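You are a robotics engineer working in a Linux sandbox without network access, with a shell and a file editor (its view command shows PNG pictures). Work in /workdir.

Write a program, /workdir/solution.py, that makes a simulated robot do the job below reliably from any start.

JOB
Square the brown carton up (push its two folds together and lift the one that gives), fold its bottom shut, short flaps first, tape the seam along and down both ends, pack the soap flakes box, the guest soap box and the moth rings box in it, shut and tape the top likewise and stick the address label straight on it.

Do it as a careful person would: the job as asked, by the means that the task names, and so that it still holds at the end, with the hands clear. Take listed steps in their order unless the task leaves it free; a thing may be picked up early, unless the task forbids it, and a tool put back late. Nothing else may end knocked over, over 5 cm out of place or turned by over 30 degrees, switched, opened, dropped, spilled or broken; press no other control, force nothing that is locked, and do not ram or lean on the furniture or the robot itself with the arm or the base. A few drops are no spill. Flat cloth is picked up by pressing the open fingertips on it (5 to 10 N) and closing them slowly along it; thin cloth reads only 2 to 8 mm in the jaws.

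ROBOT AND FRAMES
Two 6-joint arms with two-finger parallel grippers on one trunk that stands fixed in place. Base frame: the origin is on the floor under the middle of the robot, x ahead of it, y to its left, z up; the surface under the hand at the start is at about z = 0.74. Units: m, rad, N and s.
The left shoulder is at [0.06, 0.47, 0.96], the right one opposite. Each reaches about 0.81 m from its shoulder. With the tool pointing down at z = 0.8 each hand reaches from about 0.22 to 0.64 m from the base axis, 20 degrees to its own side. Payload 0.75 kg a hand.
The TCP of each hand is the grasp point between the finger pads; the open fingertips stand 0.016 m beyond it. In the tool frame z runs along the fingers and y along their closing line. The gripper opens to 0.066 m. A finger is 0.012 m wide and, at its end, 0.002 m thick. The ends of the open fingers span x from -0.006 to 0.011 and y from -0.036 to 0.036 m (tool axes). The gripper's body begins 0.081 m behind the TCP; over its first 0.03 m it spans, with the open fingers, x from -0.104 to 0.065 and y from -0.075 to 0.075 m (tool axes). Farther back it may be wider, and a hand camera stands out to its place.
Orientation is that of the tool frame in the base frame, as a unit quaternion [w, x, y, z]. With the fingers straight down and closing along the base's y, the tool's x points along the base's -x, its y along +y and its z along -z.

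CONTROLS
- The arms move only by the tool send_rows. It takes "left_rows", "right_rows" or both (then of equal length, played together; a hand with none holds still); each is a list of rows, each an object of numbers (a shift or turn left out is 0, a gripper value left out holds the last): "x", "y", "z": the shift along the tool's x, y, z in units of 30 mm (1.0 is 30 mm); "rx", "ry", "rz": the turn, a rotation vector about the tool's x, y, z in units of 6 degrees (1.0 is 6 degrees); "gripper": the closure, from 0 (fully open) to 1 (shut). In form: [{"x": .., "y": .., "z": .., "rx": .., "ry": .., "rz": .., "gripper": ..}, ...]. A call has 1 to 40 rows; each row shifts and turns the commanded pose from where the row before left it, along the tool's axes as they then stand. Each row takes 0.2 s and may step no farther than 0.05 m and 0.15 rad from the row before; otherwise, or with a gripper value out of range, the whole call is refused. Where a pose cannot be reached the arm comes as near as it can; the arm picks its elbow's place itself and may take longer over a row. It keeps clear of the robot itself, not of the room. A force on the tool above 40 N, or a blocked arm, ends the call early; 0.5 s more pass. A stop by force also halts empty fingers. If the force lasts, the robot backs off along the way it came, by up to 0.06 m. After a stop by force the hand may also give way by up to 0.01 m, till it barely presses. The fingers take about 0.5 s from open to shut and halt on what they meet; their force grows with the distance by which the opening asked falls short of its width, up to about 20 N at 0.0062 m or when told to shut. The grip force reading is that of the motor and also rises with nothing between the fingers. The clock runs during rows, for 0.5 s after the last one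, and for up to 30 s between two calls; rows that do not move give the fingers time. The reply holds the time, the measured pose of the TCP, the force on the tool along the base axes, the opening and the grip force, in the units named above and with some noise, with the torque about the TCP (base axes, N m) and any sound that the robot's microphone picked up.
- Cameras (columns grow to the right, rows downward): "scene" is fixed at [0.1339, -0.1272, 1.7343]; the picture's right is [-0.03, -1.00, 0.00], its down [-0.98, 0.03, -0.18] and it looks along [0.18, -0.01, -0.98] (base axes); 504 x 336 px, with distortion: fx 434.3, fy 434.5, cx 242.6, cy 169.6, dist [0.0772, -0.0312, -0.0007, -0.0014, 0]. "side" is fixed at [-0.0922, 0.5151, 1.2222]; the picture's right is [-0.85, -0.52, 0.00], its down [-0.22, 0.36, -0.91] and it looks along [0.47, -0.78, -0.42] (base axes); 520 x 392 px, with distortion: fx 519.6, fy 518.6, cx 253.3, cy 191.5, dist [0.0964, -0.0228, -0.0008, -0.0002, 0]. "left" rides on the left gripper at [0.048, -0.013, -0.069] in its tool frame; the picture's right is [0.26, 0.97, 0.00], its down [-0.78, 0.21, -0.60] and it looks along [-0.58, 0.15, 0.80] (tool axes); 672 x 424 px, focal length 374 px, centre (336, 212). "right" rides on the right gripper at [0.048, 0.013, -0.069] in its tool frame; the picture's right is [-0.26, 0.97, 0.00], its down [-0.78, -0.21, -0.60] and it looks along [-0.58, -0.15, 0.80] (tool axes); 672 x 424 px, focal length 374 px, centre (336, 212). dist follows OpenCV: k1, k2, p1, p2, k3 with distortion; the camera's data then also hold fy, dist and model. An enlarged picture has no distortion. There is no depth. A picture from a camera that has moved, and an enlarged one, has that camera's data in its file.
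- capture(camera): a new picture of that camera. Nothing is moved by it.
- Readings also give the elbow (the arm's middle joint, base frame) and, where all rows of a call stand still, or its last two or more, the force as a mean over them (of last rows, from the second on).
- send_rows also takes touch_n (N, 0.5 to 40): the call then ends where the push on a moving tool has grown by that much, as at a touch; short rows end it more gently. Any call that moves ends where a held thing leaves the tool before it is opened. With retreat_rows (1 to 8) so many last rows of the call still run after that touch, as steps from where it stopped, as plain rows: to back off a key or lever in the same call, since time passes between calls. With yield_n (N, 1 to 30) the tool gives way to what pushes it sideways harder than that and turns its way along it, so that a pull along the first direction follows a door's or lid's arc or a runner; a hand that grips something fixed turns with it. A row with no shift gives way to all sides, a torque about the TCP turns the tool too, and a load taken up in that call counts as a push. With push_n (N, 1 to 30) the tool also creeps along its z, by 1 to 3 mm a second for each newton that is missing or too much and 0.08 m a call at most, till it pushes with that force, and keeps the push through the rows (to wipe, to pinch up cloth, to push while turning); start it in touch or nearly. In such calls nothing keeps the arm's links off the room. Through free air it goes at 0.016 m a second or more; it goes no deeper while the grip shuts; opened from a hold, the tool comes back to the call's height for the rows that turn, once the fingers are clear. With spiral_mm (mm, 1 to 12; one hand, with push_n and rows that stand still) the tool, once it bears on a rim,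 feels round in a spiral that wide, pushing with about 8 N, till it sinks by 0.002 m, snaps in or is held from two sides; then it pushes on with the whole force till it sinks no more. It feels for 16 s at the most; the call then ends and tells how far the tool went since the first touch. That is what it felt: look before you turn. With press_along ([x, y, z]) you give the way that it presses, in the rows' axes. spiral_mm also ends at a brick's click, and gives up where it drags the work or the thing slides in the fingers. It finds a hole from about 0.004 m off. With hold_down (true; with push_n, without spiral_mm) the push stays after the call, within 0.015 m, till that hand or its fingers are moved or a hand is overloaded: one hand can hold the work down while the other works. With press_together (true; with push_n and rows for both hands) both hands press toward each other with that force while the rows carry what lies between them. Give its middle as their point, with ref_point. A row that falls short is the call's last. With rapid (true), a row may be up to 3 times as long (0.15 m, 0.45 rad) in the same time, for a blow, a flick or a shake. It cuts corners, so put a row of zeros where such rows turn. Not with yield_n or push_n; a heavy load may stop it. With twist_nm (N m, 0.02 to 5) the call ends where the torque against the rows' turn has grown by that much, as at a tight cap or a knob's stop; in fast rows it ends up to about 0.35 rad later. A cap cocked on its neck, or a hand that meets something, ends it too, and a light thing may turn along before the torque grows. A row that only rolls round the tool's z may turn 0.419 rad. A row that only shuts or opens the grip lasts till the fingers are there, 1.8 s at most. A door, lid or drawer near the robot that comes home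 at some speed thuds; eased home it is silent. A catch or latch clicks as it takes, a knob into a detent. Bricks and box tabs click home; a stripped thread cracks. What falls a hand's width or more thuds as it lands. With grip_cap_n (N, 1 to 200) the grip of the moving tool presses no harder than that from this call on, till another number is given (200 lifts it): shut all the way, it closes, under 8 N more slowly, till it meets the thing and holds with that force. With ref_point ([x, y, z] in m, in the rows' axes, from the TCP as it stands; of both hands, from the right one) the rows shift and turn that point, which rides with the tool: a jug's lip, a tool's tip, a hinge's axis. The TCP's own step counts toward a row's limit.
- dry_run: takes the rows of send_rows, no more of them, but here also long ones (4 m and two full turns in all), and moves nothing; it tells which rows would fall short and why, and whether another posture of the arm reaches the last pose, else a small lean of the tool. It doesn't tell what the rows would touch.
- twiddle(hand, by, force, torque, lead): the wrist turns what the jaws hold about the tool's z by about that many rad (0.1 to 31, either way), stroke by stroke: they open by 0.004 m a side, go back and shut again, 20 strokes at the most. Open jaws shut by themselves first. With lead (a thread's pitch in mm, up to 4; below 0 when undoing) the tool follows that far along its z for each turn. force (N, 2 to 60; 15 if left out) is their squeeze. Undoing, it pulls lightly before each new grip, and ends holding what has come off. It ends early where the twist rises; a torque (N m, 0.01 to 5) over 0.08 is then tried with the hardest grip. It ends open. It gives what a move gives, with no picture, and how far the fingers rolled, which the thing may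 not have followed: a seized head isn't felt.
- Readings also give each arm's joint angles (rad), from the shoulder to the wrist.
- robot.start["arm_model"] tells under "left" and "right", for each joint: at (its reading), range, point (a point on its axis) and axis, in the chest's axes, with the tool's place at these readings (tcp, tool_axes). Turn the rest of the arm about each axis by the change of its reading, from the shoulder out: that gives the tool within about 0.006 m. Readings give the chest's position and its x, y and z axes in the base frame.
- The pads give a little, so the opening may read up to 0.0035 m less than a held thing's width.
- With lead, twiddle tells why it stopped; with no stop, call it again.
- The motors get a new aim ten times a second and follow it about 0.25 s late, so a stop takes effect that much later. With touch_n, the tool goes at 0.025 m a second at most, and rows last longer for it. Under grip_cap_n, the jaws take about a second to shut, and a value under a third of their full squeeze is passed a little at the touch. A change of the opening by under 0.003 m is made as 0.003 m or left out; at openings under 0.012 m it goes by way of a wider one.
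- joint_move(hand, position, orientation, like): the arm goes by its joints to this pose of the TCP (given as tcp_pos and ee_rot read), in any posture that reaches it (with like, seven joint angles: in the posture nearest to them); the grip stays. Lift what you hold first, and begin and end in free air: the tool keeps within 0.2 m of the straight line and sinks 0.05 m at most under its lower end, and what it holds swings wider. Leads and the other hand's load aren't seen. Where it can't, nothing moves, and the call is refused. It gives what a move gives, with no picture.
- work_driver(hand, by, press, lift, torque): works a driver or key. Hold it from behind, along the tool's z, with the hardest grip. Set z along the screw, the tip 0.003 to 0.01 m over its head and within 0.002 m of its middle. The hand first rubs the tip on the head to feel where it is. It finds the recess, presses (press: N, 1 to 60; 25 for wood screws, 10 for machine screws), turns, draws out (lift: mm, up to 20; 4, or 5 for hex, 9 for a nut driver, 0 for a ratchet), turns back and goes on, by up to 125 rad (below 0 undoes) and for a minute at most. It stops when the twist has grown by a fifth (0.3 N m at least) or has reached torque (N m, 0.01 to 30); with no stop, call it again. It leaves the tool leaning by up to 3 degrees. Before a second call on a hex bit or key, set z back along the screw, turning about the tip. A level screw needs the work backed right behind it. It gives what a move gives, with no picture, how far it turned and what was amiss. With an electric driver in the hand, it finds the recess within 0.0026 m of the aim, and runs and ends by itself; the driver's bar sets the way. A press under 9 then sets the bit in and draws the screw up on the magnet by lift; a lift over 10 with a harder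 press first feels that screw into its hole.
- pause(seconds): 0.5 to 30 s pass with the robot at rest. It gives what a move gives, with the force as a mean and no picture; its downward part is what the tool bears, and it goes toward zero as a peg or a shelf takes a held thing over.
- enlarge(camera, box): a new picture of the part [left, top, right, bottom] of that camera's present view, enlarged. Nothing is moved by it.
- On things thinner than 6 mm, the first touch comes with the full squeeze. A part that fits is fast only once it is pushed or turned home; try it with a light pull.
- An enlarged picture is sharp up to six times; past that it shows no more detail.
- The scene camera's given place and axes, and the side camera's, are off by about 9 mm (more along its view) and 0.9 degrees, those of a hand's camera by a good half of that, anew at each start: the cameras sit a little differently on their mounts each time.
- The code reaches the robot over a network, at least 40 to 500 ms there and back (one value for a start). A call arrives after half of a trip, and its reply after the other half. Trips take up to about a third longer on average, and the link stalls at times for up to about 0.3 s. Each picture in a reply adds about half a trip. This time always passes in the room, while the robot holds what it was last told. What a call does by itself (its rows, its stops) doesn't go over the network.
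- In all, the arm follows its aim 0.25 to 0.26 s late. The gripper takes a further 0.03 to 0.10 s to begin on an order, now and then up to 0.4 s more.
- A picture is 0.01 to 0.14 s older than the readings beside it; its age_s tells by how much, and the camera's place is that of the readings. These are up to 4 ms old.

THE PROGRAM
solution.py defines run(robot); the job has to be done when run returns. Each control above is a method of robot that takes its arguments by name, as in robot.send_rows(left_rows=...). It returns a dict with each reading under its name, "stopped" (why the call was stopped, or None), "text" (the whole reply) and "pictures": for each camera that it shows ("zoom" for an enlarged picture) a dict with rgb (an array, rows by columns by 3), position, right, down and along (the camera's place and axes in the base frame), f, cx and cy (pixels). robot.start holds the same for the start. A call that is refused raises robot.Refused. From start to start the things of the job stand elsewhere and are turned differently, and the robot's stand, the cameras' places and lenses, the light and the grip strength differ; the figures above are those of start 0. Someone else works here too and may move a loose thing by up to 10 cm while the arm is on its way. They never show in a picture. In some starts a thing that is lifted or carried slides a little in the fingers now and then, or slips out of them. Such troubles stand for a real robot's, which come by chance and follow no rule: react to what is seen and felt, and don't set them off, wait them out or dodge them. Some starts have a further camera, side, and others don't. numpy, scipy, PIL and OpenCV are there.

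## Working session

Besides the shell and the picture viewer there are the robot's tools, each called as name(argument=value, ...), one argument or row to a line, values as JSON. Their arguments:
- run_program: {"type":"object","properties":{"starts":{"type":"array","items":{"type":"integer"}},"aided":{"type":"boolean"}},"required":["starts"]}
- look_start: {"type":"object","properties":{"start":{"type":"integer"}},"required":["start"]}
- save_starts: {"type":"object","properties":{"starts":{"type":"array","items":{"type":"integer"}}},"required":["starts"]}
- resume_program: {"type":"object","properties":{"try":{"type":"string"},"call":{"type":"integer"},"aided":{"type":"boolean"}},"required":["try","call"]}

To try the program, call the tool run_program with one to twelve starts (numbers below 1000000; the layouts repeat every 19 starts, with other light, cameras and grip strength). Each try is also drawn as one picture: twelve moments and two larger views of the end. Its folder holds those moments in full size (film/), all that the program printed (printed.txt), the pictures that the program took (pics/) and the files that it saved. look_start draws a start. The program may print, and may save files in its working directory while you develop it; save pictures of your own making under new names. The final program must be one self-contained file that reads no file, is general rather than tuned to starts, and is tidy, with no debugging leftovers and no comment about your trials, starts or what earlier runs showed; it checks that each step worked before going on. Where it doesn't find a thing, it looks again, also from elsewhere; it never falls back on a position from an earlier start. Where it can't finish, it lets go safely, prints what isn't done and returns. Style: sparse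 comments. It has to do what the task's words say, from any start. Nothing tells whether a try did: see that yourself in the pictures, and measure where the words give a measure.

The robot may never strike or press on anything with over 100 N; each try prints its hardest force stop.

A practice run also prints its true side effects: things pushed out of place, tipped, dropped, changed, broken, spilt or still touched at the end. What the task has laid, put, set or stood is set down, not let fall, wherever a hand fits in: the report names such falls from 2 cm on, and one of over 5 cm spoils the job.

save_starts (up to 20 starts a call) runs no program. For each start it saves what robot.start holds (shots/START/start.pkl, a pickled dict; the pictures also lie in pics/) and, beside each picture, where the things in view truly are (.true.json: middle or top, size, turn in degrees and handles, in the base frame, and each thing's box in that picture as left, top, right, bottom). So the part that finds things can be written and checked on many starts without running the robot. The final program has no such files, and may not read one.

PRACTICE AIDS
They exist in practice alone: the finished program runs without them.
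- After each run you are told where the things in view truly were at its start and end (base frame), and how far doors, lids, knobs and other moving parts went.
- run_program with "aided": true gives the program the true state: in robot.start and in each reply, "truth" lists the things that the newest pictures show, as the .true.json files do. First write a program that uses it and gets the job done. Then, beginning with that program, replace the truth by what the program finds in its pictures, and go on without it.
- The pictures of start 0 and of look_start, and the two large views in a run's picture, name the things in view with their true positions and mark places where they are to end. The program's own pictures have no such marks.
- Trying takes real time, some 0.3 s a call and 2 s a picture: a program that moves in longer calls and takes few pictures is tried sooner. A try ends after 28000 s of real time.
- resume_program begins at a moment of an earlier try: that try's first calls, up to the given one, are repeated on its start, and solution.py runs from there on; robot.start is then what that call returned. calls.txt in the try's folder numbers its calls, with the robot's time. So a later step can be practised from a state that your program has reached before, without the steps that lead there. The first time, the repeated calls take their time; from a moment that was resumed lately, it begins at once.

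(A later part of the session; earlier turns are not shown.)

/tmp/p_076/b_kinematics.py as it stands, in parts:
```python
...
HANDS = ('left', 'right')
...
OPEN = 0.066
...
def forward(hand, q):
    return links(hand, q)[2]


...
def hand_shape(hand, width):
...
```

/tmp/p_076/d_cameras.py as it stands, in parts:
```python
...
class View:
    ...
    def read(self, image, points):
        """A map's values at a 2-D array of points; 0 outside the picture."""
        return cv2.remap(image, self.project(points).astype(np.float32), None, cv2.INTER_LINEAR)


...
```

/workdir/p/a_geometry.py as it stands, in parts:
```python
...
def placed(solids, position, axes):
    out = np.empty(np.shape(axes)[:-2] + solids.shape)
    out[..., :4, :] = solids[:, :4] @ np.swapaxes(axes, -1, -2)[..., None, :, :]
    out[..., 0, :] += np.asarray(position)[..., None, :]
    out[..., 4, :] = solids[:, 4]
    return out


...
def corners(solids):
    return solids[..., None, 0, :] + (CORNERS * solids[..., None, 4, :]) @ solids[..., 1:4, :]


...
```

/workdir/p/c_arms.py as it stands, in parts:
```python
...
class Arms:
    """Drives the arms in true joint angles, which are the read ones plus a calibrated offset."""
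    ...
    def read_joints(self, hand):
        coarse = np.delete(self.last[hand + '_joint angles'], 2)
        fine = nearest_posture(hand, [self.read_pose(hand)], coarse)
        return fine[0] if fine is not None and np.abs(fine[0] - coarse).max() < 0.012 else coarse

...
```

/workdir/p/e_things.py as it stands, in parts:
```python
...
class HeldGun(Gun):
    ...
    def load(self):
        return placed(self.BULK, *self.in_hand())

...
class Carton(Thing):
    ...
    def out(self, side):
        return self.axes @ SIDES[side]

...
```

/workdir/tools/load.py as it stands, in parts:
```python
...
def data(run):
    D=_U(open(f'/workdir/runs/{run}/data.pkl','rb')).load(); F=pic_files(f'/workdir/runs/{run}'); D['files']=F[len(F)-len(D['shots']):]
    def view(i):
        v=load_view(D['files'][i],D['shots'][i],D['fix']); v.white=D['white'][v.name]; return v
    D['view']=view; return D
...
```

```bash
cd /workdir; cat > /tmp/t23.py <<'E'
exec(open('/workdir/tools/load.py').read())
for run in sys.argv[1:]:
    D=data(run); L=D['looks']; T=D['trace']
    for j,(n,tag,k,r,heard) in enumerate(T):
        if tag in('slide.near','stop_fold.near') and k!='pause':
            lc=[l for l in L if l[0]<n and isinstance(l[3],Carton)][-1]; c=lc[3]; out=[]
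            for h in HANDS:
                out.append(h[0].upper())
                for n2,tag2,k2,r2,h2 in T[j:j+3]:
                    A=Arms.__new__(Arms); A.last=r2; p,R=forward(h,A.read_joints(h)+D['fix'][h][6:])
                    z=[(corners(placed(hand_shape(h,OPEN)[5+i:6+i],p,R))[0][:,2].min()-c.z)*1e3 for i in (0,1)]
                    out.append('(%.1f %.1f F%.0f)'%(*z,r2[h+'_wrist_force'][2]))
            print(run[9:],n,tag[:4],'lvl %.1f'%(c.z*1e3),*out)
E
OMP_NUM_THREADS=1 python /tmp/t23.py $(cd runs; ls -d 091_* 083_*) 2>&1 | cut -c1-210 | tail -50; grep -h "GUN#" runs/091*/log.txt | cut -d' ' -f2- | sed 's/array//' | cut -c1-90 | paste - - 
```

```text
15 157 slid lvl 738.3 L (17.2 17.4 F3) (3.5 3.7 F3) (3.2 3.4 F5) R (15.6 14.8 F3) (1.7 1.4 F7) (2.6 1.7 F6)
15 173 stop lvl 738.3 L (13.6 14.2 F2) (2.7 3.6 F3) (2.3 2.6 F8) R (15.2 14.8 F3) (4.5 3.4 F5) (2.9 1.4 F8)
16 161 slid lvl 740.6 L (16.2 16.2 F2) (4.5 4.7 F4) (2.5 2.5 F4) R (16.0 15.5 F3) (1.6 1.0 F6) (1.9 1.1 F-2)
16 177 stop lvl 740.6 L (15.8 16.0 F3) (3.9 4.1 F3) (4.2 4.4 F7) R (13.3 13.3 F4) (2.4 2.2 F4) (1.0 0.4 F6)
17 195 slid lvl 740.3 L (17.2 17.5 F3) (3.0 3.5 F3) (1.1 1.0 F4) R (14.2 14.2 F4) (0.6 -0.1 F4) (0.6 -0.0 F10)
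17 211 stop lvl 740.3 L (14.5 14.9 F3) (2.6 2.9 F2) (2.0 2.1 F8) R (15.3 14.9 F4) (4.7 4.0 F3) (3.5 2.1 F12)
18 240 slid lvl 740.6 L (15.9 16.1 F3) (2.6 2.8 F2) (2.2 2.8 F4) R (14.6 14.7 F3) (2.3 2.0 F6) (2.3 2.2 F3)
18 256 stop lvl 740.6 L (13.7 14.2 F2) (1.9 2.5 F3) (1.8 1.9 F6) R (15.6 14.9 F4) (4.5 3.7 F4) (2.7 1.5 F7)
26 173 slid lvl 741.9 L (15.6 15.9 F2) (2.1 2.3 F2) (1.4 1.4 F4) R (14.4 14.0 F3) (1.3 0.8 F4) (0.7 0.1 F7)
26 189 stop lvl 741.9 L (12.1 12.5 F2) (1.3 1.4 F3) (2.0 2.1 F10) R (14.6 14.4 F4) (5.2 3.8 F3) (2.5 1.4 F14)
30 160 slid lvl 737.7 L (16.7 16.9 F2) (2.9 3.0 F2) (1.5 1.8 F4) R (13.7 13.7 F3) (1.9 1.6 F2) (1.6 1.1 F4)
30 176 stop lvl 737.7 L (13.7 14.2 F2) (3.1 3.7 F2) (1.3 1.6 F6) R (13.5 13.4 F3) (3.4 2.4 F4) (2.0 0.7 F7)
31 253 slid lvl 740.5 L (18.0 17.7 F3) (4.9 4.8 F2) (2.0 2.4 F4) R (15.6 14.9 F4) (2.2 1.3 F3) (1.7 1.0 F5)
31 269 stop lvl 740.5 L (14.4 14.8 F3) (3.2 3.4 F3) (3.1 3.3 F6) R (14.6 13.9 F4) (3.2 2.5 F5) (2.0 0.5 F8)
4 161 slid lvl 740.4 L (16.5 16.7 F2) (2.4 2.5 F3) (1.5 1.4 F6) R (14.5 14.0 F4) (0.3 0.1 F3) (1.2 0.5 F6)
4 177 stop lvl 740.4 L (14.2 14.8 F3) (1.1 1.5 F3) (1.1 0.9 F7) R (15.2 14.3 F3) (2.9 2.4 F4) (0.7 -0.5 F6)
9 161 slid lvl 743.0 L (14.5 14.4 F3) (2.1 2.2 F4) (0.5 0.7 F4) R (14.7 14.1 F3) (0.7 0.4 F4) (1.2 0.5 F5)
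9 177 stop lvl 743.0 L (14.2 15.0 F3) (1.3 1.9 F2) (3.6 3.8 F10) R (15.2 14.7 F4) (1.9 1.6 F4) (1.0 -0.4 F11)
19 160 slid lvl 739.9 L (17.3 17.5 F3) (3.9 4.3 F3) (3.0 3.0 F4) R (15.0 14.3 F3) (1.4 0.3 F8) (1.4 0.1 F3)
19 199 slid lvl 739.9 L (18.3 18.6 F2) (4.2 4.7 F3) (1.3 1.6 F2) R (15.1 14.5 F4) (0.7 0.5 F8) (1.0 0.2 F3)
19 238 slid lvl 739.9 L (17.4 17.5 F3) (4.0 4.5 F3) (1.4 1.7 F3) R (15.0 14.3 F3) (0.5 0.2 F9) (0.8 0.2 F1)
19 277 slid lvl 739.9 L (17.4 18.0 F3) (2.9 3.4 F3) (2.8 3.3 F4) R (16.1 15.4 F4) (0.8 0.4 F4) (0.4 0.5 F23)
19 293 stop lvl 739.9 L (14.6 15.0 F2) (2.8 3.3 F2) (4.1 4.1 F10) R (15.8 15.1 F4) (4.8 4.2 F3) (3.0 1.3 F14)
20 255 slid lvl 736.9 L (16.4 16.6 F3) (3.7 3.9 F3) (3.2 3.8 F-1) R (14.9 14.4 F3) (2.4 2.1 F26) (2.6 2.1 F16)
20 300 slid lvl 736.9 L (14.9 14.7 F2) (2.9 3.7 F3) (0.4 0.6 F-1) R (15.0 14.7 F4) (2.5 2.0 F20) (2.7 2.1 F10)
20 346 slid lvl 736.9 L (15.8 16.0 F2) (3.1 3.6 F2) (1.2 1.1 F-1) R (13.8 13.4 F3) (2.6 1.8 F21) (3.1 2.0 F15)
20 392 slid lvl 736.9 L (14.5 14.5 F2) (3.0 3.1 F3) (-0.1 -0.0 F2) R (14.6 14.3 F3) (2.7 2.1 F22) (2.7 1.9 F14)
20 438 slid lvl 736.9 L (18.0 18.7 F2) (2.8 3.0 F2) (1.2 1.5 F-2) R (14.4 14.3 F2) (2.9 2.2 F24) (3.0 2.1 F16)
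22 161 slid lvl 738.7 L (15.1 15.0 F2) (2.2 2.2 F3) (1.7 1.5 F5) R (14.8 14.3 F4) (1.2 1.3 F11) (2.0 1.3 F8)
22 177 slid lvl 738.7 L (13.8 13.8 F2) (2.0 2.4 F3) (1.6 1.5 F4) R (15.7 15.0 F4) (1.2 1.1 F5) (2.0 1.2 F11)
22 193 slid lvl 738.7 L (15.3 15.5 F2) (2.1 2.2 F3) (1.6 1.6 F7) R (14.7 14.2 F3) (1.4 1.3 F9) (2.4 1.4 F7)
22 209 stop lvl 738.7 L (11.1 11.1 F3) (2.0 2.3 F3) (1.6 1.6 F7) R (15.8 15.3 F4) (4.5 4.0 F4) (2.8 1.1 F6)
28 159 slid lvl 743.2 L (13.7 13.7 F3) (3.3 4.1 F3) (0.1 0.1 F4) R (15.2 14.7 F3) (0.4 0.0 F3) (0.9 0.0 F7)
28 175 stop lvl 743.2 L (11.5 11.6 F2) (0.8 1.2 F3) (1.6 2.0 F7) R (14.9 14.2 F4) (3.1 2.4 F4) (2.9 1.5 F11)
32 192 slid lvl 740.6 L (15.1 15.0 F2) (3.0 3.2 F3) (1.7 2.0 F3) R (13.1 12.6 F4) (-0.8 -1.1 F8) (-0.6 -1.3 F10)
32 208 stop lvl 740.6 L (15.1 15.7 F3) (2.2 2.7 F3) (2.4 2.4 F9) R (13.3 12.7 F4) (2.9 2.2 F3) (2.3 1.0 F14)
33 162 slid lvl 741.0 L (17.8 18.0 F3) (3.4 3.7 F3) (1.5 1.5 F3) R (16.7 16.0 F2) (0.9 0.5 F2) (0.6 0.4 F5)
33 178 stop lvl 741.0 L (14.8 15.1 F2) (2.5 2.8 F2) (2.1 1.8 F8) R (14.5 14.2 F3) (4.0 2.9 F4) (3.6 2.2 F12)
35 159 slid lvl 740.3 L (18.4 18.7 F2) (3.9 4.2 F3) (2.3 2.6 F3) R (15.8 15.5 F3) (2.4 2.1 F2) (1.5 1.0 F-2)
35 175 stop lvl 740.3 L (15.5 15.9 F2) (3.8 4.1 F3) (2.0 2.3 F6) R (15.2 14.9 F4) (3.6 3.0 F4) (2.5 0.8 F3)
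36 159 slid lvl 741.1 L (15.7 15.9 F2) (2.6 2.8 F2) (3.0 3.0 F4) R (14.6 14.2 F3) (0.9 0.0 F10) (0.8 0.2 F17)
36 175 stop lvl 741.1 L (13.6 13.9 F3) (1.7 1.9 F3) (0.8 0.7 F9) R (14.1 14.0 F4) (3.7 2.7 F5) (2.0 0.3 F10)
49 159 slid lvl 738.3 L (17.0 17.3 F2) (2.3 2.6 F4) (2.8 3.2 F1) R (15.8 15.7 F2) (2.2 2.2 F6) (2.5 2.0 F5)
49 175 stop lvl 738.3 L (13.5 13.9 F3) (2.3 2.6 F3) (2.2 2.0 F6) R (15.4 14.8 F4) (3.3 2.7 F3) (2.0 1.4 F5)
50 182 slid lvl 741.0 L (17.3 17.4 F2) (4.0 4.1 F3) (3.5 3.7 F4) R (16.1 15.4 F2) (2.1 1.3 F3) (-0.2 -0.6 F-2)
50 198 stop lvl 741.0 L (15.3 15.5 F2) (4.2 4.5 F3) (3.0 3.4 F6) R (14.9 14.5 F4) (4.3 3.4 F3) (1.5 0.1 F5)
GUN#36 1.8,0.0,12.5 swing 7.1 share 0.43 | T (([15., -1.,  7.]), 7.7)	GUN#40 1.3,0.0,9.8 swing 7.4 share 0.44 | T (([14., -0.,  8.]), 7.9)
GUN#43 0.9,0.0,10.7 swing 5.5 share 0.43 | T (([14., -2., 12.]), 5.9)	GUN#77 0.3,0.0,19.6 swing 7.3 share 0.44 | T (([11., -1.,  7.]), 5.1)
GUN#81 -0.8,0.0,17.9 swing 7.0 share 0.45 | T (([11., -1.,  8.]), 6.0)	GUN#84 -0.8,0.0,29.7 swing 7.3 share 0.49 | T (([10., -2., 17.]), 5.5)
GUN#31 -0.6,0.0,16.4 swing -3.9 share 0.49 | T (([-1., -2.,  5.]), -5.2)	GUN#35 -1.4,0.0,17.5 swing -2.9 share 0.51 | T (([-1., -2.,  4.]), -2.9)
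GUN#38 -1.1,0.0,16.2 swing -2.2 share 0.50 | T (([-1., -2.,  8.]), -2.5)	GUN#70 -1.7,0.0,15.1 swing -5.3 share 0.49 | T (([-2., -2.,  7.]), -6.2)
GUN#74 -1.0,0.0,17.5 swing -4.7 share 0.46 | T (([-2., -2.,  6.]), -5.6)	GUN#77 -1.2,0.0,17.4 swing -3.3 share 0.48 | T (([-2., -2., 10.]), -4.6)
GUN#27 -0.6,0.0,15.4 swing 8.6 share 0.65 | T (([-1.,  2., 13.]), 6.2)	GUN#31 -1.8,0.0,5.4 swing 7.6 share 0.38 | T (([-2.,  2., 12.]), 6.8)
GUN#34 -1.7,0.0,16.9 swing 7.8 share 0.51 | T (([-2.,  2., 15.]), 6.1)	GUN#43 -0.7,0.0,6.3 swing 8.8 share 0.53 | T (([-1.,  1., 12.]), 7.8)
GUN#46 -1.3,0.0,15.8 swing 9.6 share 0.52 | T (([-1.,  2., 14.]), 8.9)	GUN#55 -0.4,0.0,8.8 swing 9.1 share 0.66 | T (([ 1.,  2., 11.]), 9.0)
GUN#58 0.4,0.0,7.6 swing 9.3 share 0.45 | T (([-1.,  2., 13.]), 8.7)	GUN#90 -0.0,0.0,15.8 swing 9.3 share 0.42 | T (([-2.,  2., 15.]), 5.8)
GUN#94 -0.2,0.0,29.0 swing 7.0 share 0.42 | T (([-3.,  2., 15.]), 5.4)	GUN#97 -0.8,0.0,9.4 swing 8.0 share 0.43 | T (([-3.,  2., 18.]), 4.8)
GUN#104 -0.1,0.0,17.3 swing 9.3 share 0.46 | T (([-3.,  2., 16.]), 4.8)	GUN#107 -1.9,0.0,16.9 swing 8.2 share 0.37 | T (([-3.,  1., 19.]), 5.1)
GUN#32 1.0,0.0,17.4 swing 0.1 share 0.77 | T (([-2.,  3., 13.]), -3.6)	GUN#36 0.8,0.0,18.2 swing -2.9 share 0.51 | T (([-2.,  3., 13.]), -3.4)
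GUN#39 0.9,0.0,19.7 swing -0.1 share 0.65 | T (([-2.,  3., 17.]), -2.9)	GUN#71 1.3,0.0,16.1 swing 0.6 share 0.69 | T (([-1.,  3., 13.]), -2.1)
GUN#75 1.1,0.0,17.8 swing -1.0 share 0.65 | T (([-0.,  2., 12.]), -0.3)	GUN#78 0.2,0.0,19.4 swing -0.4 share 0.77 | T (([-0.,  3., 17.]), -0.4)
GUN#27 0.9,0.0,15.9 swing 10.8 share 0.54 | T (([-1.,  2., 11.]), 9.5)	GUN#31 0.3,0.0,16.8 swing 10.9 share 0.53 | T (([-1.,  3., 10.]), 10.7)
GUN#34 1.1,0.0,12.5 swing 9.5 share 0.52 | T (([-2.,  3., 13.]), 7.2)	GUN#66 -0.3,0.0,16.1 swing 9.1 share 0.57 | T (([-2.,  3., 12.]), 7.4)
GUN#70 -0.2,0.0,16.8 swing 9.2 share 0.58 | T (([-3.,  3., 12.]), 7.9)	GUN#73 -0.6,0.0,18.5 swing 8.7 share 0.49 | T (([-3.,  2., 15.]), 6.9)
GUN#29 0.3,0.0,13.9 swing -8.3 share 0.58 | T (([-2., -3.,  5.]), -8.5)	GUN#33 -0.5,0.0,12.5 swing -7.0 share 0.50 | T (([-3., -2.,  6.]), -7.6)
GUN#36 -0.4,0.0,12.2 swing -5.8 share 0.55 | T (([-2., -3., 11.]), -6.1)	GUN#68 -1.0,0.0,13.1 swing -9.7 share 0.50 | T (([-3., -3., 11.]), -9.0)
GUN#72 -0.2,0.0,21.0 swing -8.5 share 0.40 | T (([-3., -3., 10.]), -9.2)	GUN#75 -1.6,0.0,19.4 swing -7.2 share 0.41 | T (([-4., -3., 14.]), -7.9)
GUN#29 0.4,0.0,16.2 swing -3.7 share 0.56 | T (([-1.,  0., 10.]), -4.3)	GUN#33 -0.4,0.0,20.0 swing -3.8 share 0.52 | T (([-1., -0., 10.]), -3.6)
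GUN#36 -0.2,0.0,19.1 swing -1.8 share 0.57 | T (([-1., -0., 13.]), -3.2)	GUN#68 0.7,0.0,15.8 swing -3.6 share 0.50 | T (([-1., -1., 10.]), -4.2)
GUN#72 -0.2,0.0,19.1 swing -3.5 share 0.54 | T (([-1., -0., 10.]), -4.2)	GUN#75 -0.3,0.0,19.6 swing -1.3 share 0.48 | T (([-0., -1., 14.]), -2.4)
GUN#27 -1.1,0.0,15.5 swing -11.2 share 0.47 | T (([-0., -4.,  3.]), -11.5)	GUN#31 -2.0,0.0,17.8 swing -9.7 share 0.48 | T (([-1., -4.,  2.]), -10.7)
GUN#34 -0.8,0.0,18.7 swing -10.1 share 0.40 | T (([-0., -4.,  7.]), -9.5)	GUN#70 -1.1,0.0,10.9 swing -11.3 share 0.53 | T (([ 0., -4.,  4.]), -11.0)
GUN#74 -2.1,0.0,17.5 swing -10.3 share 0.50 | T (([-1., -3.,  4.]), -11.7)	GUN#77 -1.3,0.0,19.1 swing -10.1 share 0.45 | T (([-1., -4.,  7.]), -10.1)
GUN#31 0.4,0.0,17.5 swing 3.6 share 0.42 | T (([-4.,  3., 13.]), 5.2)	GUN#35 0.2,0.0,17.0 swing 4.1 share 0.41 | T (([-4.,  4., 13.]), 4.3)
GUN#38 0.3,0.0,19.1 swing 2.8 share 0.40 | T (([-4.,  3., 16.]), 4.8)	GUN#72 0.6,0.0,17.6 swing 6.2 share 0.43 | T (([-3.,  3., 12.]), 6.0)
GUN#76 0.8,0.0,19.0 swing 5.6 share 0.44 | T (([-2.,  2., 13.]), 6.1)	GUN#79 0.8,0.0,21.1 swing 4.3 share 0.44 | T (([-3.,  3., 15.]), 6.6)
```

```bash
cd /workdir && wc -l p/*.py && cat p/g_strokes.py
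```

```text
   182 p/a_geometry.py
   107 p/b_kinematics.py
   276 p/c_arms.py
   233 p/d_cameras.py
   212 p/e_things.py
   178 p/f_fitting.py
   435 p/g_strokes.py
   170 p/h_planning.py
    95 p/i_survey.py
   192 p/k_job.py
   482 p/l_steps.py
    10 p/m_run.py
    96 p/x_dev.py
  2668 total
# ---------------------------------------------------------------- strokes: what one hand does in a step

ENOUGH = 0.015


class Stroke:
    """Named phases of poses, made anew from the things as they were last seen, in one of several variants."""

    def __init__(self, make, hand, *things, enough=ENOUGH):
        self.make, self.hand, self.things, self.enough = make, hand, things, enough
        self.variant, self.path, self.slack = make.variants[0], None, None

    def phases(self, variant=None):
        return self.make(self.hand, *self.things, **(variant or self.variant))

    def __getitem__(self, phase):
        return self.phases()[phase]

    def touches(self):
        return [self.things[0].name if name == 'box' else name for name in self.make.touches]

    def kept_apart(self, phases):
        """The room between the hand and the stroke's carton in the phases that must not touch it."""
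        cartons = (thing.solids() for thing in self.things if isinstance(thing, Carton))
        hands = [placed(self.tool(), *pose) for name in self.make.apart for pose in phases[name]]
        return gaps(np.array(hands), joined(cartons)).min() - 0.008 if hands else ENOUGH

    def tool(self):
        loads = [thing.load() for thing in self.things if isinstance(thing, HeldGun)]
        return joined([hand_shape(self.hand, self.make.width), *loads])


def stroke(width=OPEN, touches=('carton',), apart=(), cost=0.02, **choices):
    """Declares a stroke. Of its variants the first are best: each later one loses a share of the room that counts."""
    def declare(make):
        make.width, make.touches, make.apart, make.cost = width, touches, apart, cost
        make.variants = [dict(zip(choices, values)) for values in itertools.product(*choices.values())]
        make.variants.sort(key=lambda variant: sum(choices[key].index(value) for key, value in variant.items()))
        return make
    return declare


def leaning(out, lean):
    """The direction of fingers that point down while the hand leans out."""
    return -Z * cos(lean) - out * sin(lean)


def raised(pose, by):
    return moved(pose, by * Z)


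@stroke(touches=(), side=(0, 25, -25, 70, 140), steep=(48, 60), flip=(1, -1))
def watch(hand, thing, side, steep, flip):
    """Aims the hand's camera at a thing from its own side."""
    line = rot(Z, -SIDE[hand] * side) @ vec(0, -SIDE[hand] * cos(steep), sin(steep))
    return dict(start=[looking(hand, thing.middle() + 0.38 * line, thing.middle(), flip * Z)])


def sliding(start, end):
    """The carton's places on its way over the table, which bends toward the robot, where there is more room."""
    for share in sweep(0, 1, 0.125):
        ahead = share ** 2 if end.x > start.x else 1 - (1 - share) ** 2.5
        yield start.towards(end, share).but(x=start.towards(end, ahead).x)


def pressing(hand, c, x, z, lean, sign):
    return tip_at(c.at(x, 0, z + 0.0045 * sin(lean)), frame(leaning(SIDE[hand] * c.ex, lean), sign * c.ey))


@stroke(lean=(25, 0, 42), sign=(1, -1))
def drag(hand, carton, target, lean, sign):
    """The open fingertips press on the two folded long flaps and take the carton along."""
    way = [pressing(hand, c, 0, -0.001, lean, sign) for c in sliding(carton, target)]
    return dict(start=[raised(way[0], 0.1)], near=[raised(way[0], 0.055)], press=way[:1], go=way, away=[raised(way[-1], 0.1)])


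@stroke(0, lean=(0, 20, 40), sign=(1, -1))
def tow(hand, carton, target, lean, sign):
    """The shut fingers press the lying carton flat at its middle and take it along."""
    def pose(c, wall=0):
        return pressing(hand, c, WIDTH * cos(wall) - WIDTH / 2, WIDTH * sin(wall) + 0.005, lean, sign)
    walls = sweep(carton.wall, 0, 8)
    return dict(start=[raised(pose(carton, walls[0]), 0.06)], near=[raised(pose(carton, walls[0]), 0.012)],
                press=[pose(carton, wall) for wall in walls], go=[*map(pose, sliding(carton, target))],
                away=[pose(target, wall) for wall in walls[::-1]] + [raised(pose(target, walls[0]), 0.06)])


def slanted(out, lean):
    return frame_x(leaning(out, lean), out * cos(lean) - Z * sin(lean))


# Arms that press toward each other yield forward.
CLAMP_DRIFT = 0.005 * X


@stroke(lean=(12, 25, 3))
def slide(hand, carton, target, lean):
    """One of two hands that take the flat carton between them by its folds."""
    def pose(c, gap, up=0.0):
        fold = c.at(0.075 + SIDE[hand] * (0.183 + gap), 0, up - 0.0005 + 0.009 * sin(lean))
        return tip_at(fold, slanted(SIDE[hand] * c.ex, lean), x=-0.001)
    return dict(start=[pose(carton, 0.014, 0.06)], near=[pose(carton, 0.012, 0.014)], down=[pose(carton, 0.01)],
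                clamp=[pose(carton, -0.005)], go=[moved(pose(c, -0.005), -0.7 * CLAMP_DRIFT) for c in sliding(carton, target)],
                free=[pose(target, 0.012)], away=[pose(target, 0.014, 0.06)])


def wall_angles(c):
    """Where the walls stand now, and the angles at which to feel while they come apart."""
    first = c.wall if c.wall > 10 else 2
    return first, [angle for angle in (8, 20, 32) if angle > first], sweep(min(max(first, 32) + 4, 86), 90, 4.5)


@stroke()
def stop_fold(hand, c):
    """Holds the fold that stays on the table."""
    def pose(angle, gap=0.0):
        lean = np.interp(angle, [25, 85], [3, 52])
        return tip_at(c.at(-0.105 - gap, 0, -0.001 + 0.009 * sin(lean)), slanted(-c.ex, lean), x=-0.001)
    first, opening, rest = wall_angles(c)
    return dict(start=[raised(pose(first, 0.012 + 0.03 * sin(first)), 0.06)], near=[raised(pose(first, 0.01), 0.012)],
                down=[pose(first, 0.008)], squeeze=[pose(first)], open=[*map(pose, opening)], upright=[*map(pose, rest)],
                away=[raised(pose(90, 0.03), 0.02), raised(pose(60, 0.08), 0.1)])


@stroke(cost=0.8, lean=(30, 22))
def lift_fold(hand, c, lean):
    """Pushes the other fold toward it and lifts it over."""
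    def pose(angle, gap=0.0):
        fold = vec(0.213 + 0.147 * cos(angle), 0.004 + 0.147 * sin(angle))
        x, z = fold + gap * unit(fold)
        depth = np.interp(angle, [20, 70], [0.0025, 0.005])
        return tip_at(c.at(x - 0.105, 0, z - np.interp(angle, [50, 90], [0, 0.008])),
                      slanted(c.ex, np.interp(angle, [30, 90], [lean, -10])), x=-0.001 - 0.42 * depth, depth=depth)
    first, opening, rest = wall_angles(c)
    return dict(start=[raised(pose(first, 0.014), 0.055)], near=[raised(pose(first, 0.012), 0.012)],
                down=[pose(first, 0.012)], squeeze=[pose(first, -0.012 if opening else -0.004)],
                open=[pose(angle, -0.0133 + angle / 6000) for angle in opening],
                upright=[pose(angle, -0.005) for angle in rest],
                lift=[raised(pose(90, -0.005), 0.03)], away=[raised(pose(90, 0.02), 0.08)])


@stroke(0, swing=(30, 10), dip=(0.2, 0.45), sign=(1, -1))
def brace(hand, c, swing, dip, sign):
    """Folds a short bottom flap in while the carton lies, so that it keeps the walls from springing back."""
    def pose(angle, off=0.0):
        off, turn = off + 0.003, swing * angle / 100
        point = c.at(-0.1035 + 0.06 * sin(angle) - off * cos(angle), -0.05 - 0.06 * cos(angle) - off * sin(angle), 0.1)
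        return tip_at(point, frame_x(c.axes @ vec(cos(turn), sin(turn), -dip), -sign * Z))
    return dict(start=[pose(0, 0.07)], near=[pose(0, 0.008)], fold=[pose(angle) for angle in sweep(0, 100, 8)],
                away=[pose(angle, 0.006) for angle in sweep(90, 10, 20)] + [pose(0, 0.06)])


def carried(start, via, end, turn, share, up=0.0):
    """The middle of the carton's walls and its attitude on its way to via, rolled toward the robot there, and on to the end."""
    place, roll = start.towards(via, min(share, 1)).towards(end, max(share - 2, 0)), -turn * np.clip(share - 1, 0, 1)
    middle = 0.078 * Z if start.lying else -HEIGHT / 2 * Z
    lowest = ((corners(start.shape()) - middle) @ rot(X, roll)[2]).min()
    return vec(place.x, place.y, place.z - lowest + up), place.axes @ rot(X, roll), middle


def carry_shares(turn):
    return [0, 0.5, *sweep(1, 2, 10 / max(turn, 10)), 2.5, 3]


def carry_sweep(start, via, end, turn):
    ways = (carried(start, via, end, turn, share, 0.02) for share in carry_shares(turn))
    return joined(placed(start.shape(), centre - axes @ middle, axes) for centre, axes, middle in ways)


@stroke(twist=(-18, 18, 0, -36, 36), tilt=(7, 0, 14), sign=(1, -1))
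def carry(hand, start, via, end, turn, twist, tilt, sign, squeeze=-0.002):
    """One of two hands that clamp the carton between its end walls."""
    def pose(share, gap, up=0.0):
        centre, axes, _ = carried(start, via, end, turn, share, up)
        centre = centre - CLAMP_DRIFT * (gap < 0 and share + up > 0)
        out, lean = SIDE[hand] * X, tilt * (1 - 2 * np.clip(share - 1, 0, 1) * (turn == 180))
        if start.lying:
            grip, tool = 0.022 * Z, frame(-out * cos(tilt - 7) + Y * sin(tilt - 7) * np.clip(share - 1, 0, 1), sign * Z)
        else:
            grip, tool = (-0.012 if turn else 0.012) * Z, frame_x(leaning(out, 90 - lean), rot(X, twist) @ Z * sign)
        return tip_at(centre + axes @ (grip + out * (0.108 + gap)), axes @ tool)
    return dict(start=[pose(0, 0.05, 0.12)], near=[pose(0, 0.045, 0.03), pose(0, 0.025)], clamp=[pose(0, squeeze)],
                lift=[pose(0, squeeze, 0.02)], go=[pose(share, squeeze, 0.02) for share in carry_shares(turn)],
                lower=[pose(3, squeeze)], free=[pose(3, 0.025)], away=[pose(3, 0.045, 0.03), pose(3, 0.05, 0.12)])


def straddling(c, side, along, lean, tilt, sign):
    """One open finger folds a flap while the other comes down outside its wall and holds the carton back."""
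    out = c.out(side)
    axes = frame(leaning(out, lean) * cos(tilt) + c.ex * sin(tilt), sign * (out * cos(lean) - Z * sin(lean)))
    return lambda angle, off=0.0: tip_at(c.on_flap(side, angle, OPEN * cos(lean) - 0.0055, off) + along, axes, y=-sign * 0.034)


@stroke(sign=(1, -1))
def hold_short(hand, c, sign):
    pose, rest = straddling(c, 'left', 0.032 * c.ey, 48, 0, sign), min(c.left, 60)
    return dict(start=[raised(pose(rest, 0.028), 0.06)], near=[pose(rest, 0.014)],
                half=[pose(angle) for angle in np.linspace(rest - 10, max(rest, 40), 11)],
                fold=[pose(angle) for angle in np.linspace(max(rest, 40), 97, 9)],
                away=[moved(pose(97), 0.02 * Z - 0.03 * c.ex), moved(pose(97), 0.11 * Z - 0.08 * c.ex)])


@stroke()
def span_shorts(hand, c):
    """Folds the right flap with one finger; then each finger holds one short flap down."""
    def pose(angle, off=0.0, inward=0.0, lean=12):
        point = c.on_flap('right', angle, 0.055, off) + 0.032 * c.ey - inward * c.ex
        return tip_at(point, frame(leaning(c.ex, max(lean, 8 - angle)), -c.ex), y=-0.033)
    rest, over = min(c.right, 60), 0.0165 if c.legs else 0.022
    return dict(start=[raised(pose(rest, 0.02), 0.07)], near=[pose(rest, 0.014)],
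                half=[pose(angle) for angle in np.linspace(rest - 10, max(rest, 40), 11)],
                fold=[pose(angle) for angle in np.linspace(max(rest, 40), 92, 9)],
                span=[pose(92, 0, over - 0.0035), pose(98, 0, over, 0)],
                away=[raised(pose(98, 0, over, 0), 0.02), pose(90, 0.1, -0.05, 30)])


@stroke(0.05, sign=(1, -1))
def pinch_long(hand, c, sign):
    """Takes the near flap by its end and rolls it about its crease, which puts no push on the carton."""
    def pose(angle, lead=0.0, back=0.0):
        roll = angle + lead
        axes = frame(c.ex * cos(15) - (Z * cos(roll) + c.ey * sin(roll)) * sin(15), sign * (c.ey * cos(roll) - Z * sin(roll)))
        return tip_at(c.on_flap('near', angle, 0.056, -0.0017) - (0.083 + back) * c.ex, axes)
    rest = min(c.near, 42)
    return dict(start=[raised(pose(rest, 0, 0.075), 0.04)], near=[pose(rest, 0, 0.05)], around=[pose(rest)],
                fold=[pose(angle, min(angle - rest, 14)) for angle in sweep(rest, 72, 4.5)],
                back=[pose(angle) for angle in sweep(65, 42, 8)],
                away=[pose(42, 0, 0.06), moved(pose(42, 0, 0.06), 0.05 * (Z - c.ey))])


@stroke(sign=(1, -1))
def hold_long(hand, c, sign):
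    pose, rest = straddling(c, 'near', -0.05 * c.ex, 22, 22, sign), min(c.near, 60)
    return dict(start=[moved(pose(rest, 0.04), 0.04 * Z - 0.05 * c.ex)], near=[pose(rest - 8, 0.025), pose(rest - 5, 0.006)],
                fold=[pose(angle) for angle in sweep(rest - 5, 98, 6.5)],
                away=[pose(75, 0.01), pose(50, 0.03), moved(pose(50, 0.03), 0.05 * Z - 0.04 * c.ex)])


@stroke(0, sign=(1, -1))
def push_long(hand, c, sign):
    axes, rest = frame_x(c.axes @ vec(-0.61, -0.18, -0.77), sign * Z), min(c.far, 60)

    def pose(angle, off=0.0):
        return tip_at(c.on_flap('far', angle, 0.057, off + 0.003) - 0.04 * c.ex, axes)
    return dict(start=[moved(pose(rest, 0.03), 0.08 * Z + 0.04 * c.ex)], near=[raised(pose(rest, 0.025), 0.04), pose(rest, 0.016)],
                fold=[pose(angle) for angle in sweep(rest - 12, 96, 6.5)],
                away=[raised(pose(75), 0.02), raised(pose(65), 0.06), moved(pose(65), 0.09 * Z + 0.06 * c.ex)])


def spreading(hand, c, side, lean):
    out = SIDE[hand] * c.ex

    def pose(angle):
        return tip_at(c.on_flap(side, angle, 0.058, -0.0067), frame_x(leaning(out, lean), -out))
    inside = max(getattr(c, side), 0) + 16
    return dict(start=[moved(pose(inside), 0.08 * Z + 0.03 * out)], near=[raised(pose(inside), 0.035)], enter=[pose(inside)],
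                bend=[pose(angle) for angle in sweep(16, -58, 6.5)],
                away=[*map(pose, (-45, -30, -12)), moved(pose(-12), 0.06 * Z + 0.02 * out), moved(pose(-12), 0.09 * Z + 0.05 * out)])


@stroke(0)
def spread_short(hand, c):
    return spreading(hand, c, hand, 20)


@stroke(0)
def spread_long(hand, c):
    return spreading(hand, c, {'left': 'near', 'right': 'far'}[hand], 35)


def handling(box, entry, target, tilt, offset, over, side):
    """Grips a box from above and sets it down elsewhere; the target's turn says how the hand stands there."""
    def pose(b, up=0.0):
        return tip_at(b.at(0, offset, b.size[2] - 0.016 + up), b.axes @ rot(X, tilt) @ frame(-Z, -X))
    box = box.but(yaw=target.yaw + side + wrap(box.yaw - target.yaw - side, 90 if box.size[0] == box.size[1] else 180))
    return dict(start=[pose(box, 0.085)], near=[pose(box, 0.036)], around=[pose(box)], lift=[pose(box, over)],
                go=[pose(box.towards(entry, share), over) for share in sweep(0, 1, 0.25)], over=[pose(target, 0.62 * over)],
                above=[pose(target, 0.012)], down=[pose(target)], out=[pose(target, 0.03)],
                away=[pose(target, 0.62 * over), pose(entry, over)])


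@stroke(touches=('box',), tilt=(0, 15, -15), side=(45, -45, 135, -135))
def park_box(hand, box, target, tilt, side):
    return handling(box, target, target, tilt, 0, 0.1, side)


# Where a box goes in the carton, how the hand tilts, and how far off the middle it grips.
PACKING = {'soap flakes box': (0.039, 0.014, 14, 0), 'guest soap box': (-0.037, -0.027, 0, 0.004),
           'moth rings box': (-0.035, 0.042, 18, -0.002)}


def packed(box, c, along=None):
    x, y, _ = c.at(along or PACKING[box.name][0], PACKING[box.name][1])
    return box.but(x=x, y=y, yaw=c.yaw, height=0.008)


@stroke(touches=('carton', 'box'), side=(45, -45, 135, -135))
def pack_box(hand, box, c, side):
    return handling(box, packed(box, c, -0.045), packed(box, c), *PACKING[box.name][2:], 0.185, side)


def gun_arc(gun, angle, tilt, slid=0.0):
    """The hand's pose on the handle when the gun is raised about its roller end."""
    ahead, up = 0.241 - (0.241 + slid) * cos(angle) + 0.03 * sin(angle), (0.241 + slid) * sin(angle) - 0.03 * (1 - cos(angle))
    return gun.at(ahead, 0, up + 0.006), gun.axes @ rot(Y, -tilt) @ DOWN @ rot(Z, 180 * gun.flipped)


def hanging(gun, tilt=0):
    return vec(0.35, min(gun.y, -0.45), 1.09), rot(Y, -tilt) @ DOWN


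@stroke(touches=('tape gun',))
def take_gun(hand, gun):
    """The gun swings down in the grip as it is raised; the hand tilts to meet it."""
    grip = gun_arc(gun, 0, 0)
    return dict(start=[raised(grip, 0.13)], near=[raised(grip, 0.05)], around=[grip],
                lift=[gun_arc(gun, angle, min(0.6 * angle, 38)) for angle in sweep(0, 66, 6)],
                hang=[raised(gun_arc(gun, 66, 38), 0.06), hanging(gun, 24 if gun.flipped else -24), hanging(gun)])


@stroke(0.02, touches=('tape gun',))
def align_gun(hand, gun, held):
    """Tilting lets the gun's weight turn it back in line with the fingers."""
    return dict(start=[hanging(gun)], tilt=[hanging(gun, math.copysign(26, held.swing)), hanging(gun)])


@stroke(touches=('tape gun',), tilt=(20, 30))
def lay_gun(hand, gun, swing, slid, tilt):
    first = 90 - tilt - swing
    touch = gun_arc(gun, first, tilt, slid)
    return dict(start=[hanging(gun)], near=[raised(touch, 0.06), raised(touch, 0.012)], touch=[touch],
                lay=[raised(gun_arc(gun, angle, tilt * angle / first, slid), -0.002) for angle in sweep(first, 0, 5)],
                away=[raised(gun_arc(gun, 0, 0, slid), 0.12)])


WALL_PRESSES = sweep(-0.003, 0.024, 0.003)


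def rolling(c, held, x, z, lean, facing, press, give=6.2, skew=0.0, aside=0.0):
    """The roller pressed on a place of the seam's line, on a face from 0 (left wall) by 90 (top) to 180 (right wall)."""
    def axes(angle):
        pull = rot(Z, skew) @ c.ex
        return np.column_stack([leaning(pull, angle), Z * sin(angle) - pull * cos(angle), cross(Z, pull)])
    roller = c.at(x, aside, z) + (Z * sin(facing) - c.ex * cos(facing)) * (0.0125 - press)
    origin, turn = held.but(give=0).in_hand()
    R = axes(lean - give) @ turn.T
    return roller - axes(lean) @ Gun.ROLLER - R @ origin + 0.006 * Z, R


@stroke(0.02, touches=('tape gun',))
def show_gun(hand, c, held):
    return dict(start=[rolling(c, held, 0, 0.1, 45, 90, 0, 0)])


def holding(c, along, turn, lean, sign):
    axes = c.axes @ rot(Z, turn) @ frame(leaning(-X, lean), sign * Y)
    return lambda up, across=0.0: tip_at(c.at(along, across, up), axes)


@stroke(sign=(1, -1))
def hold_end(hand, c, sign):
    """Holds both long flaps down at the left end."""
    pose = holding(c, -0.08, 0, 42, sign)
    clear = moved(pose(0.11), -0.02 * c.ex)
    return dict(start=[clear], near=[pose(0.065)], press=[pose(-0.012)], away=[pose(0.04), clear])


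@stroke(sign=(1, -1))
def hold_edge(hand, c, sign):
    """Holds the carton down by its near flap, clear of the seam."""
    pose = holding(c, -0.035, 80, 47, sign)
    return dict(start=[pose(0.08, -0.1)], near=[pose(0.025, -0.052)], press=[pose(-0.025, -0.052)],
                away=[pose(0.02, -0.052), pose(0.08, -0.1)])


@stroke(0.02, touches=('carton', 'tape gun'))
def tape_right(hand, c, held):
    """From the middle of the seam to the right end and down that wall."""
    pose = functools.partial(rolling, c, held)
    return dict(start=[pose(0.1, 0.1, 45, 90, 0, 0)], near=[pose(-0.02, 0.045, 45, 90, 0, 0), pose(-0.02, 0.015, 45, 90, 0, 0)],
                press=[pose(-0.02, 0.0015, 45, 90, 0.012)],
                top=[pose(x, 0.0015, np.interp(x, [0.03, 0.108], [45, 60]), 90, 0.012) for x in sweep(-0.02, 0.108, 0.01)],
                edge=[pose(0.122, 0.004, 65, 135, 0, 4), pose(0.118, -0.02, 80, 180, 0, -4.3)],
                land=[pose(0.108, -0.02, 80, 180, press, -4.3) for press in WALL_PRESSES],
                wall=[pose(0.108, -0.052, 80, 180, press, -4.3) for press in WALL_PRESSES[::-1]],
                away=[pose(0.16, -0.02, 60, 180, 0, 0), pose(0.2, 0.05, 35, 180, 0, 0)])


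@stroke(0.02, touches=('carton', 'tape gun'), cost=0.17, lean=(6, 9, 11, 13, 16))
def tape_left(hand, c, held, lean):
    """Up the left wall and along the seam, onto the first strip. The more the gun leans, the sooner its frame meets the edge."""
    pose = functools.partial(rolling, c, held)
    # Pressing on the wall bends the arm toward the robot, so the roller is aimed beyond the seam.
    wall = functools.partial(pose, skew=-5, aside=0.012)
    return dict(start=[pose(0.06, 0.06, 33, 90, 0, 0)],
                near=[pose(-0.135, 0.035, 26, 0, 0, 0), wall(-0.118, -0.04, lean + 1, 0, 0, 0)],
                press=[wall(-0.108, -0.04, lean, 0, 0.018)],
                wall=[wall(-0.108, z, np.interp(z, [-0.04, 0], [lean, lean + 5]), 0, 0.018) for z in sweep(-0.04, 0, 0.005)],
                edge=[pose(-0.108, 0.0015, np.interp(share, [0, 1], [lean + 5, 21]), 90 * share, 0.018 - 0.008 * share,
                           skew=-5 * cos(90 * share), aside=0.012 - 0.006 * share) for share in sweep(0.125, 1, 0.125)],
                top=[pose(x, 0.0015, np.interp(x, [-0.108, 0], [21, 30]), 90, 0.012, aside=0.002 - 0.04 * x)
                     for x in sweep(-0.1, 0, 0.01)],
                away=[pose(0.1, 0.08, 40, 90, 0, 0)])


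LABEL_SIDE = -0.03


@stroke(0.026, touches=('carton', 'label feeder'), apart=('start', 'near', 'around', 'peel'),
        sign=(1, -1), turn=(-25, -45, -5), dip=(12, 22))
def take_label(hand, label, c, sign, turn, dip):
    """Pinches the end that juts out of the feeder, and lays the label's other end down first."""
    def pose(point, way, pitch, back=0.0):
        ahead = rot(Z, turn) @ way
        return tip_at(point - back * (ahead - 0.2 * Z), rot(cross(Z, way), pitch) @ frame(ahead, sign * Z))
    end, spot, way = label.at(0, -0.042), c.at(-0.042, LABEL_SIDE, 0.002), c.ex
    high = max(spot[2] + 0.07 - end[2], 0.06)
    return dict(start=[raised(pose(end, label.ey, dip, 0.06), 0.06)], near=[pose(end, label.ey, dip, 0.04)],
                around=[pose(end, label.ey, dip)], peel=[raised(pose(end, label.ey, dip, 0.02), 0.03)],
                go=[raised(pose(end, label.ey, dip, 0.03), high), raised(pose(spot, way, 28), 0.07)],
                lay=[raised(pose(spot, way, 28), 0.012)],
                out=[moved(pose(spot, way, 28), 0.012 * Z - 0.035 * way)],
                away=[moved(pose(spot, way, 28), 0.08 * Z - 0.08 * way)])


@stroke(0.04, sign=(1, -1), lean=(25, 10))
def press_label(hand, c, label, sign, lean):
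    axes = frame(leaning(c.ex, lean), sign * c.ey)
    phases = dict(start=[tip_at(label.at(0, 0.07, 0.08), axes)])
    for i, along in enumerate((0.04, 0.015, -0.015, -0.04)):
        above = tip_at(label.at(0, along, 0.016), axes)
        phases.update({f'above {i}': [above], f'press {i}': [raised(above, -0.023)], f'lift {i}': [above]})
    return dict(phases, away=phases['start'])
```

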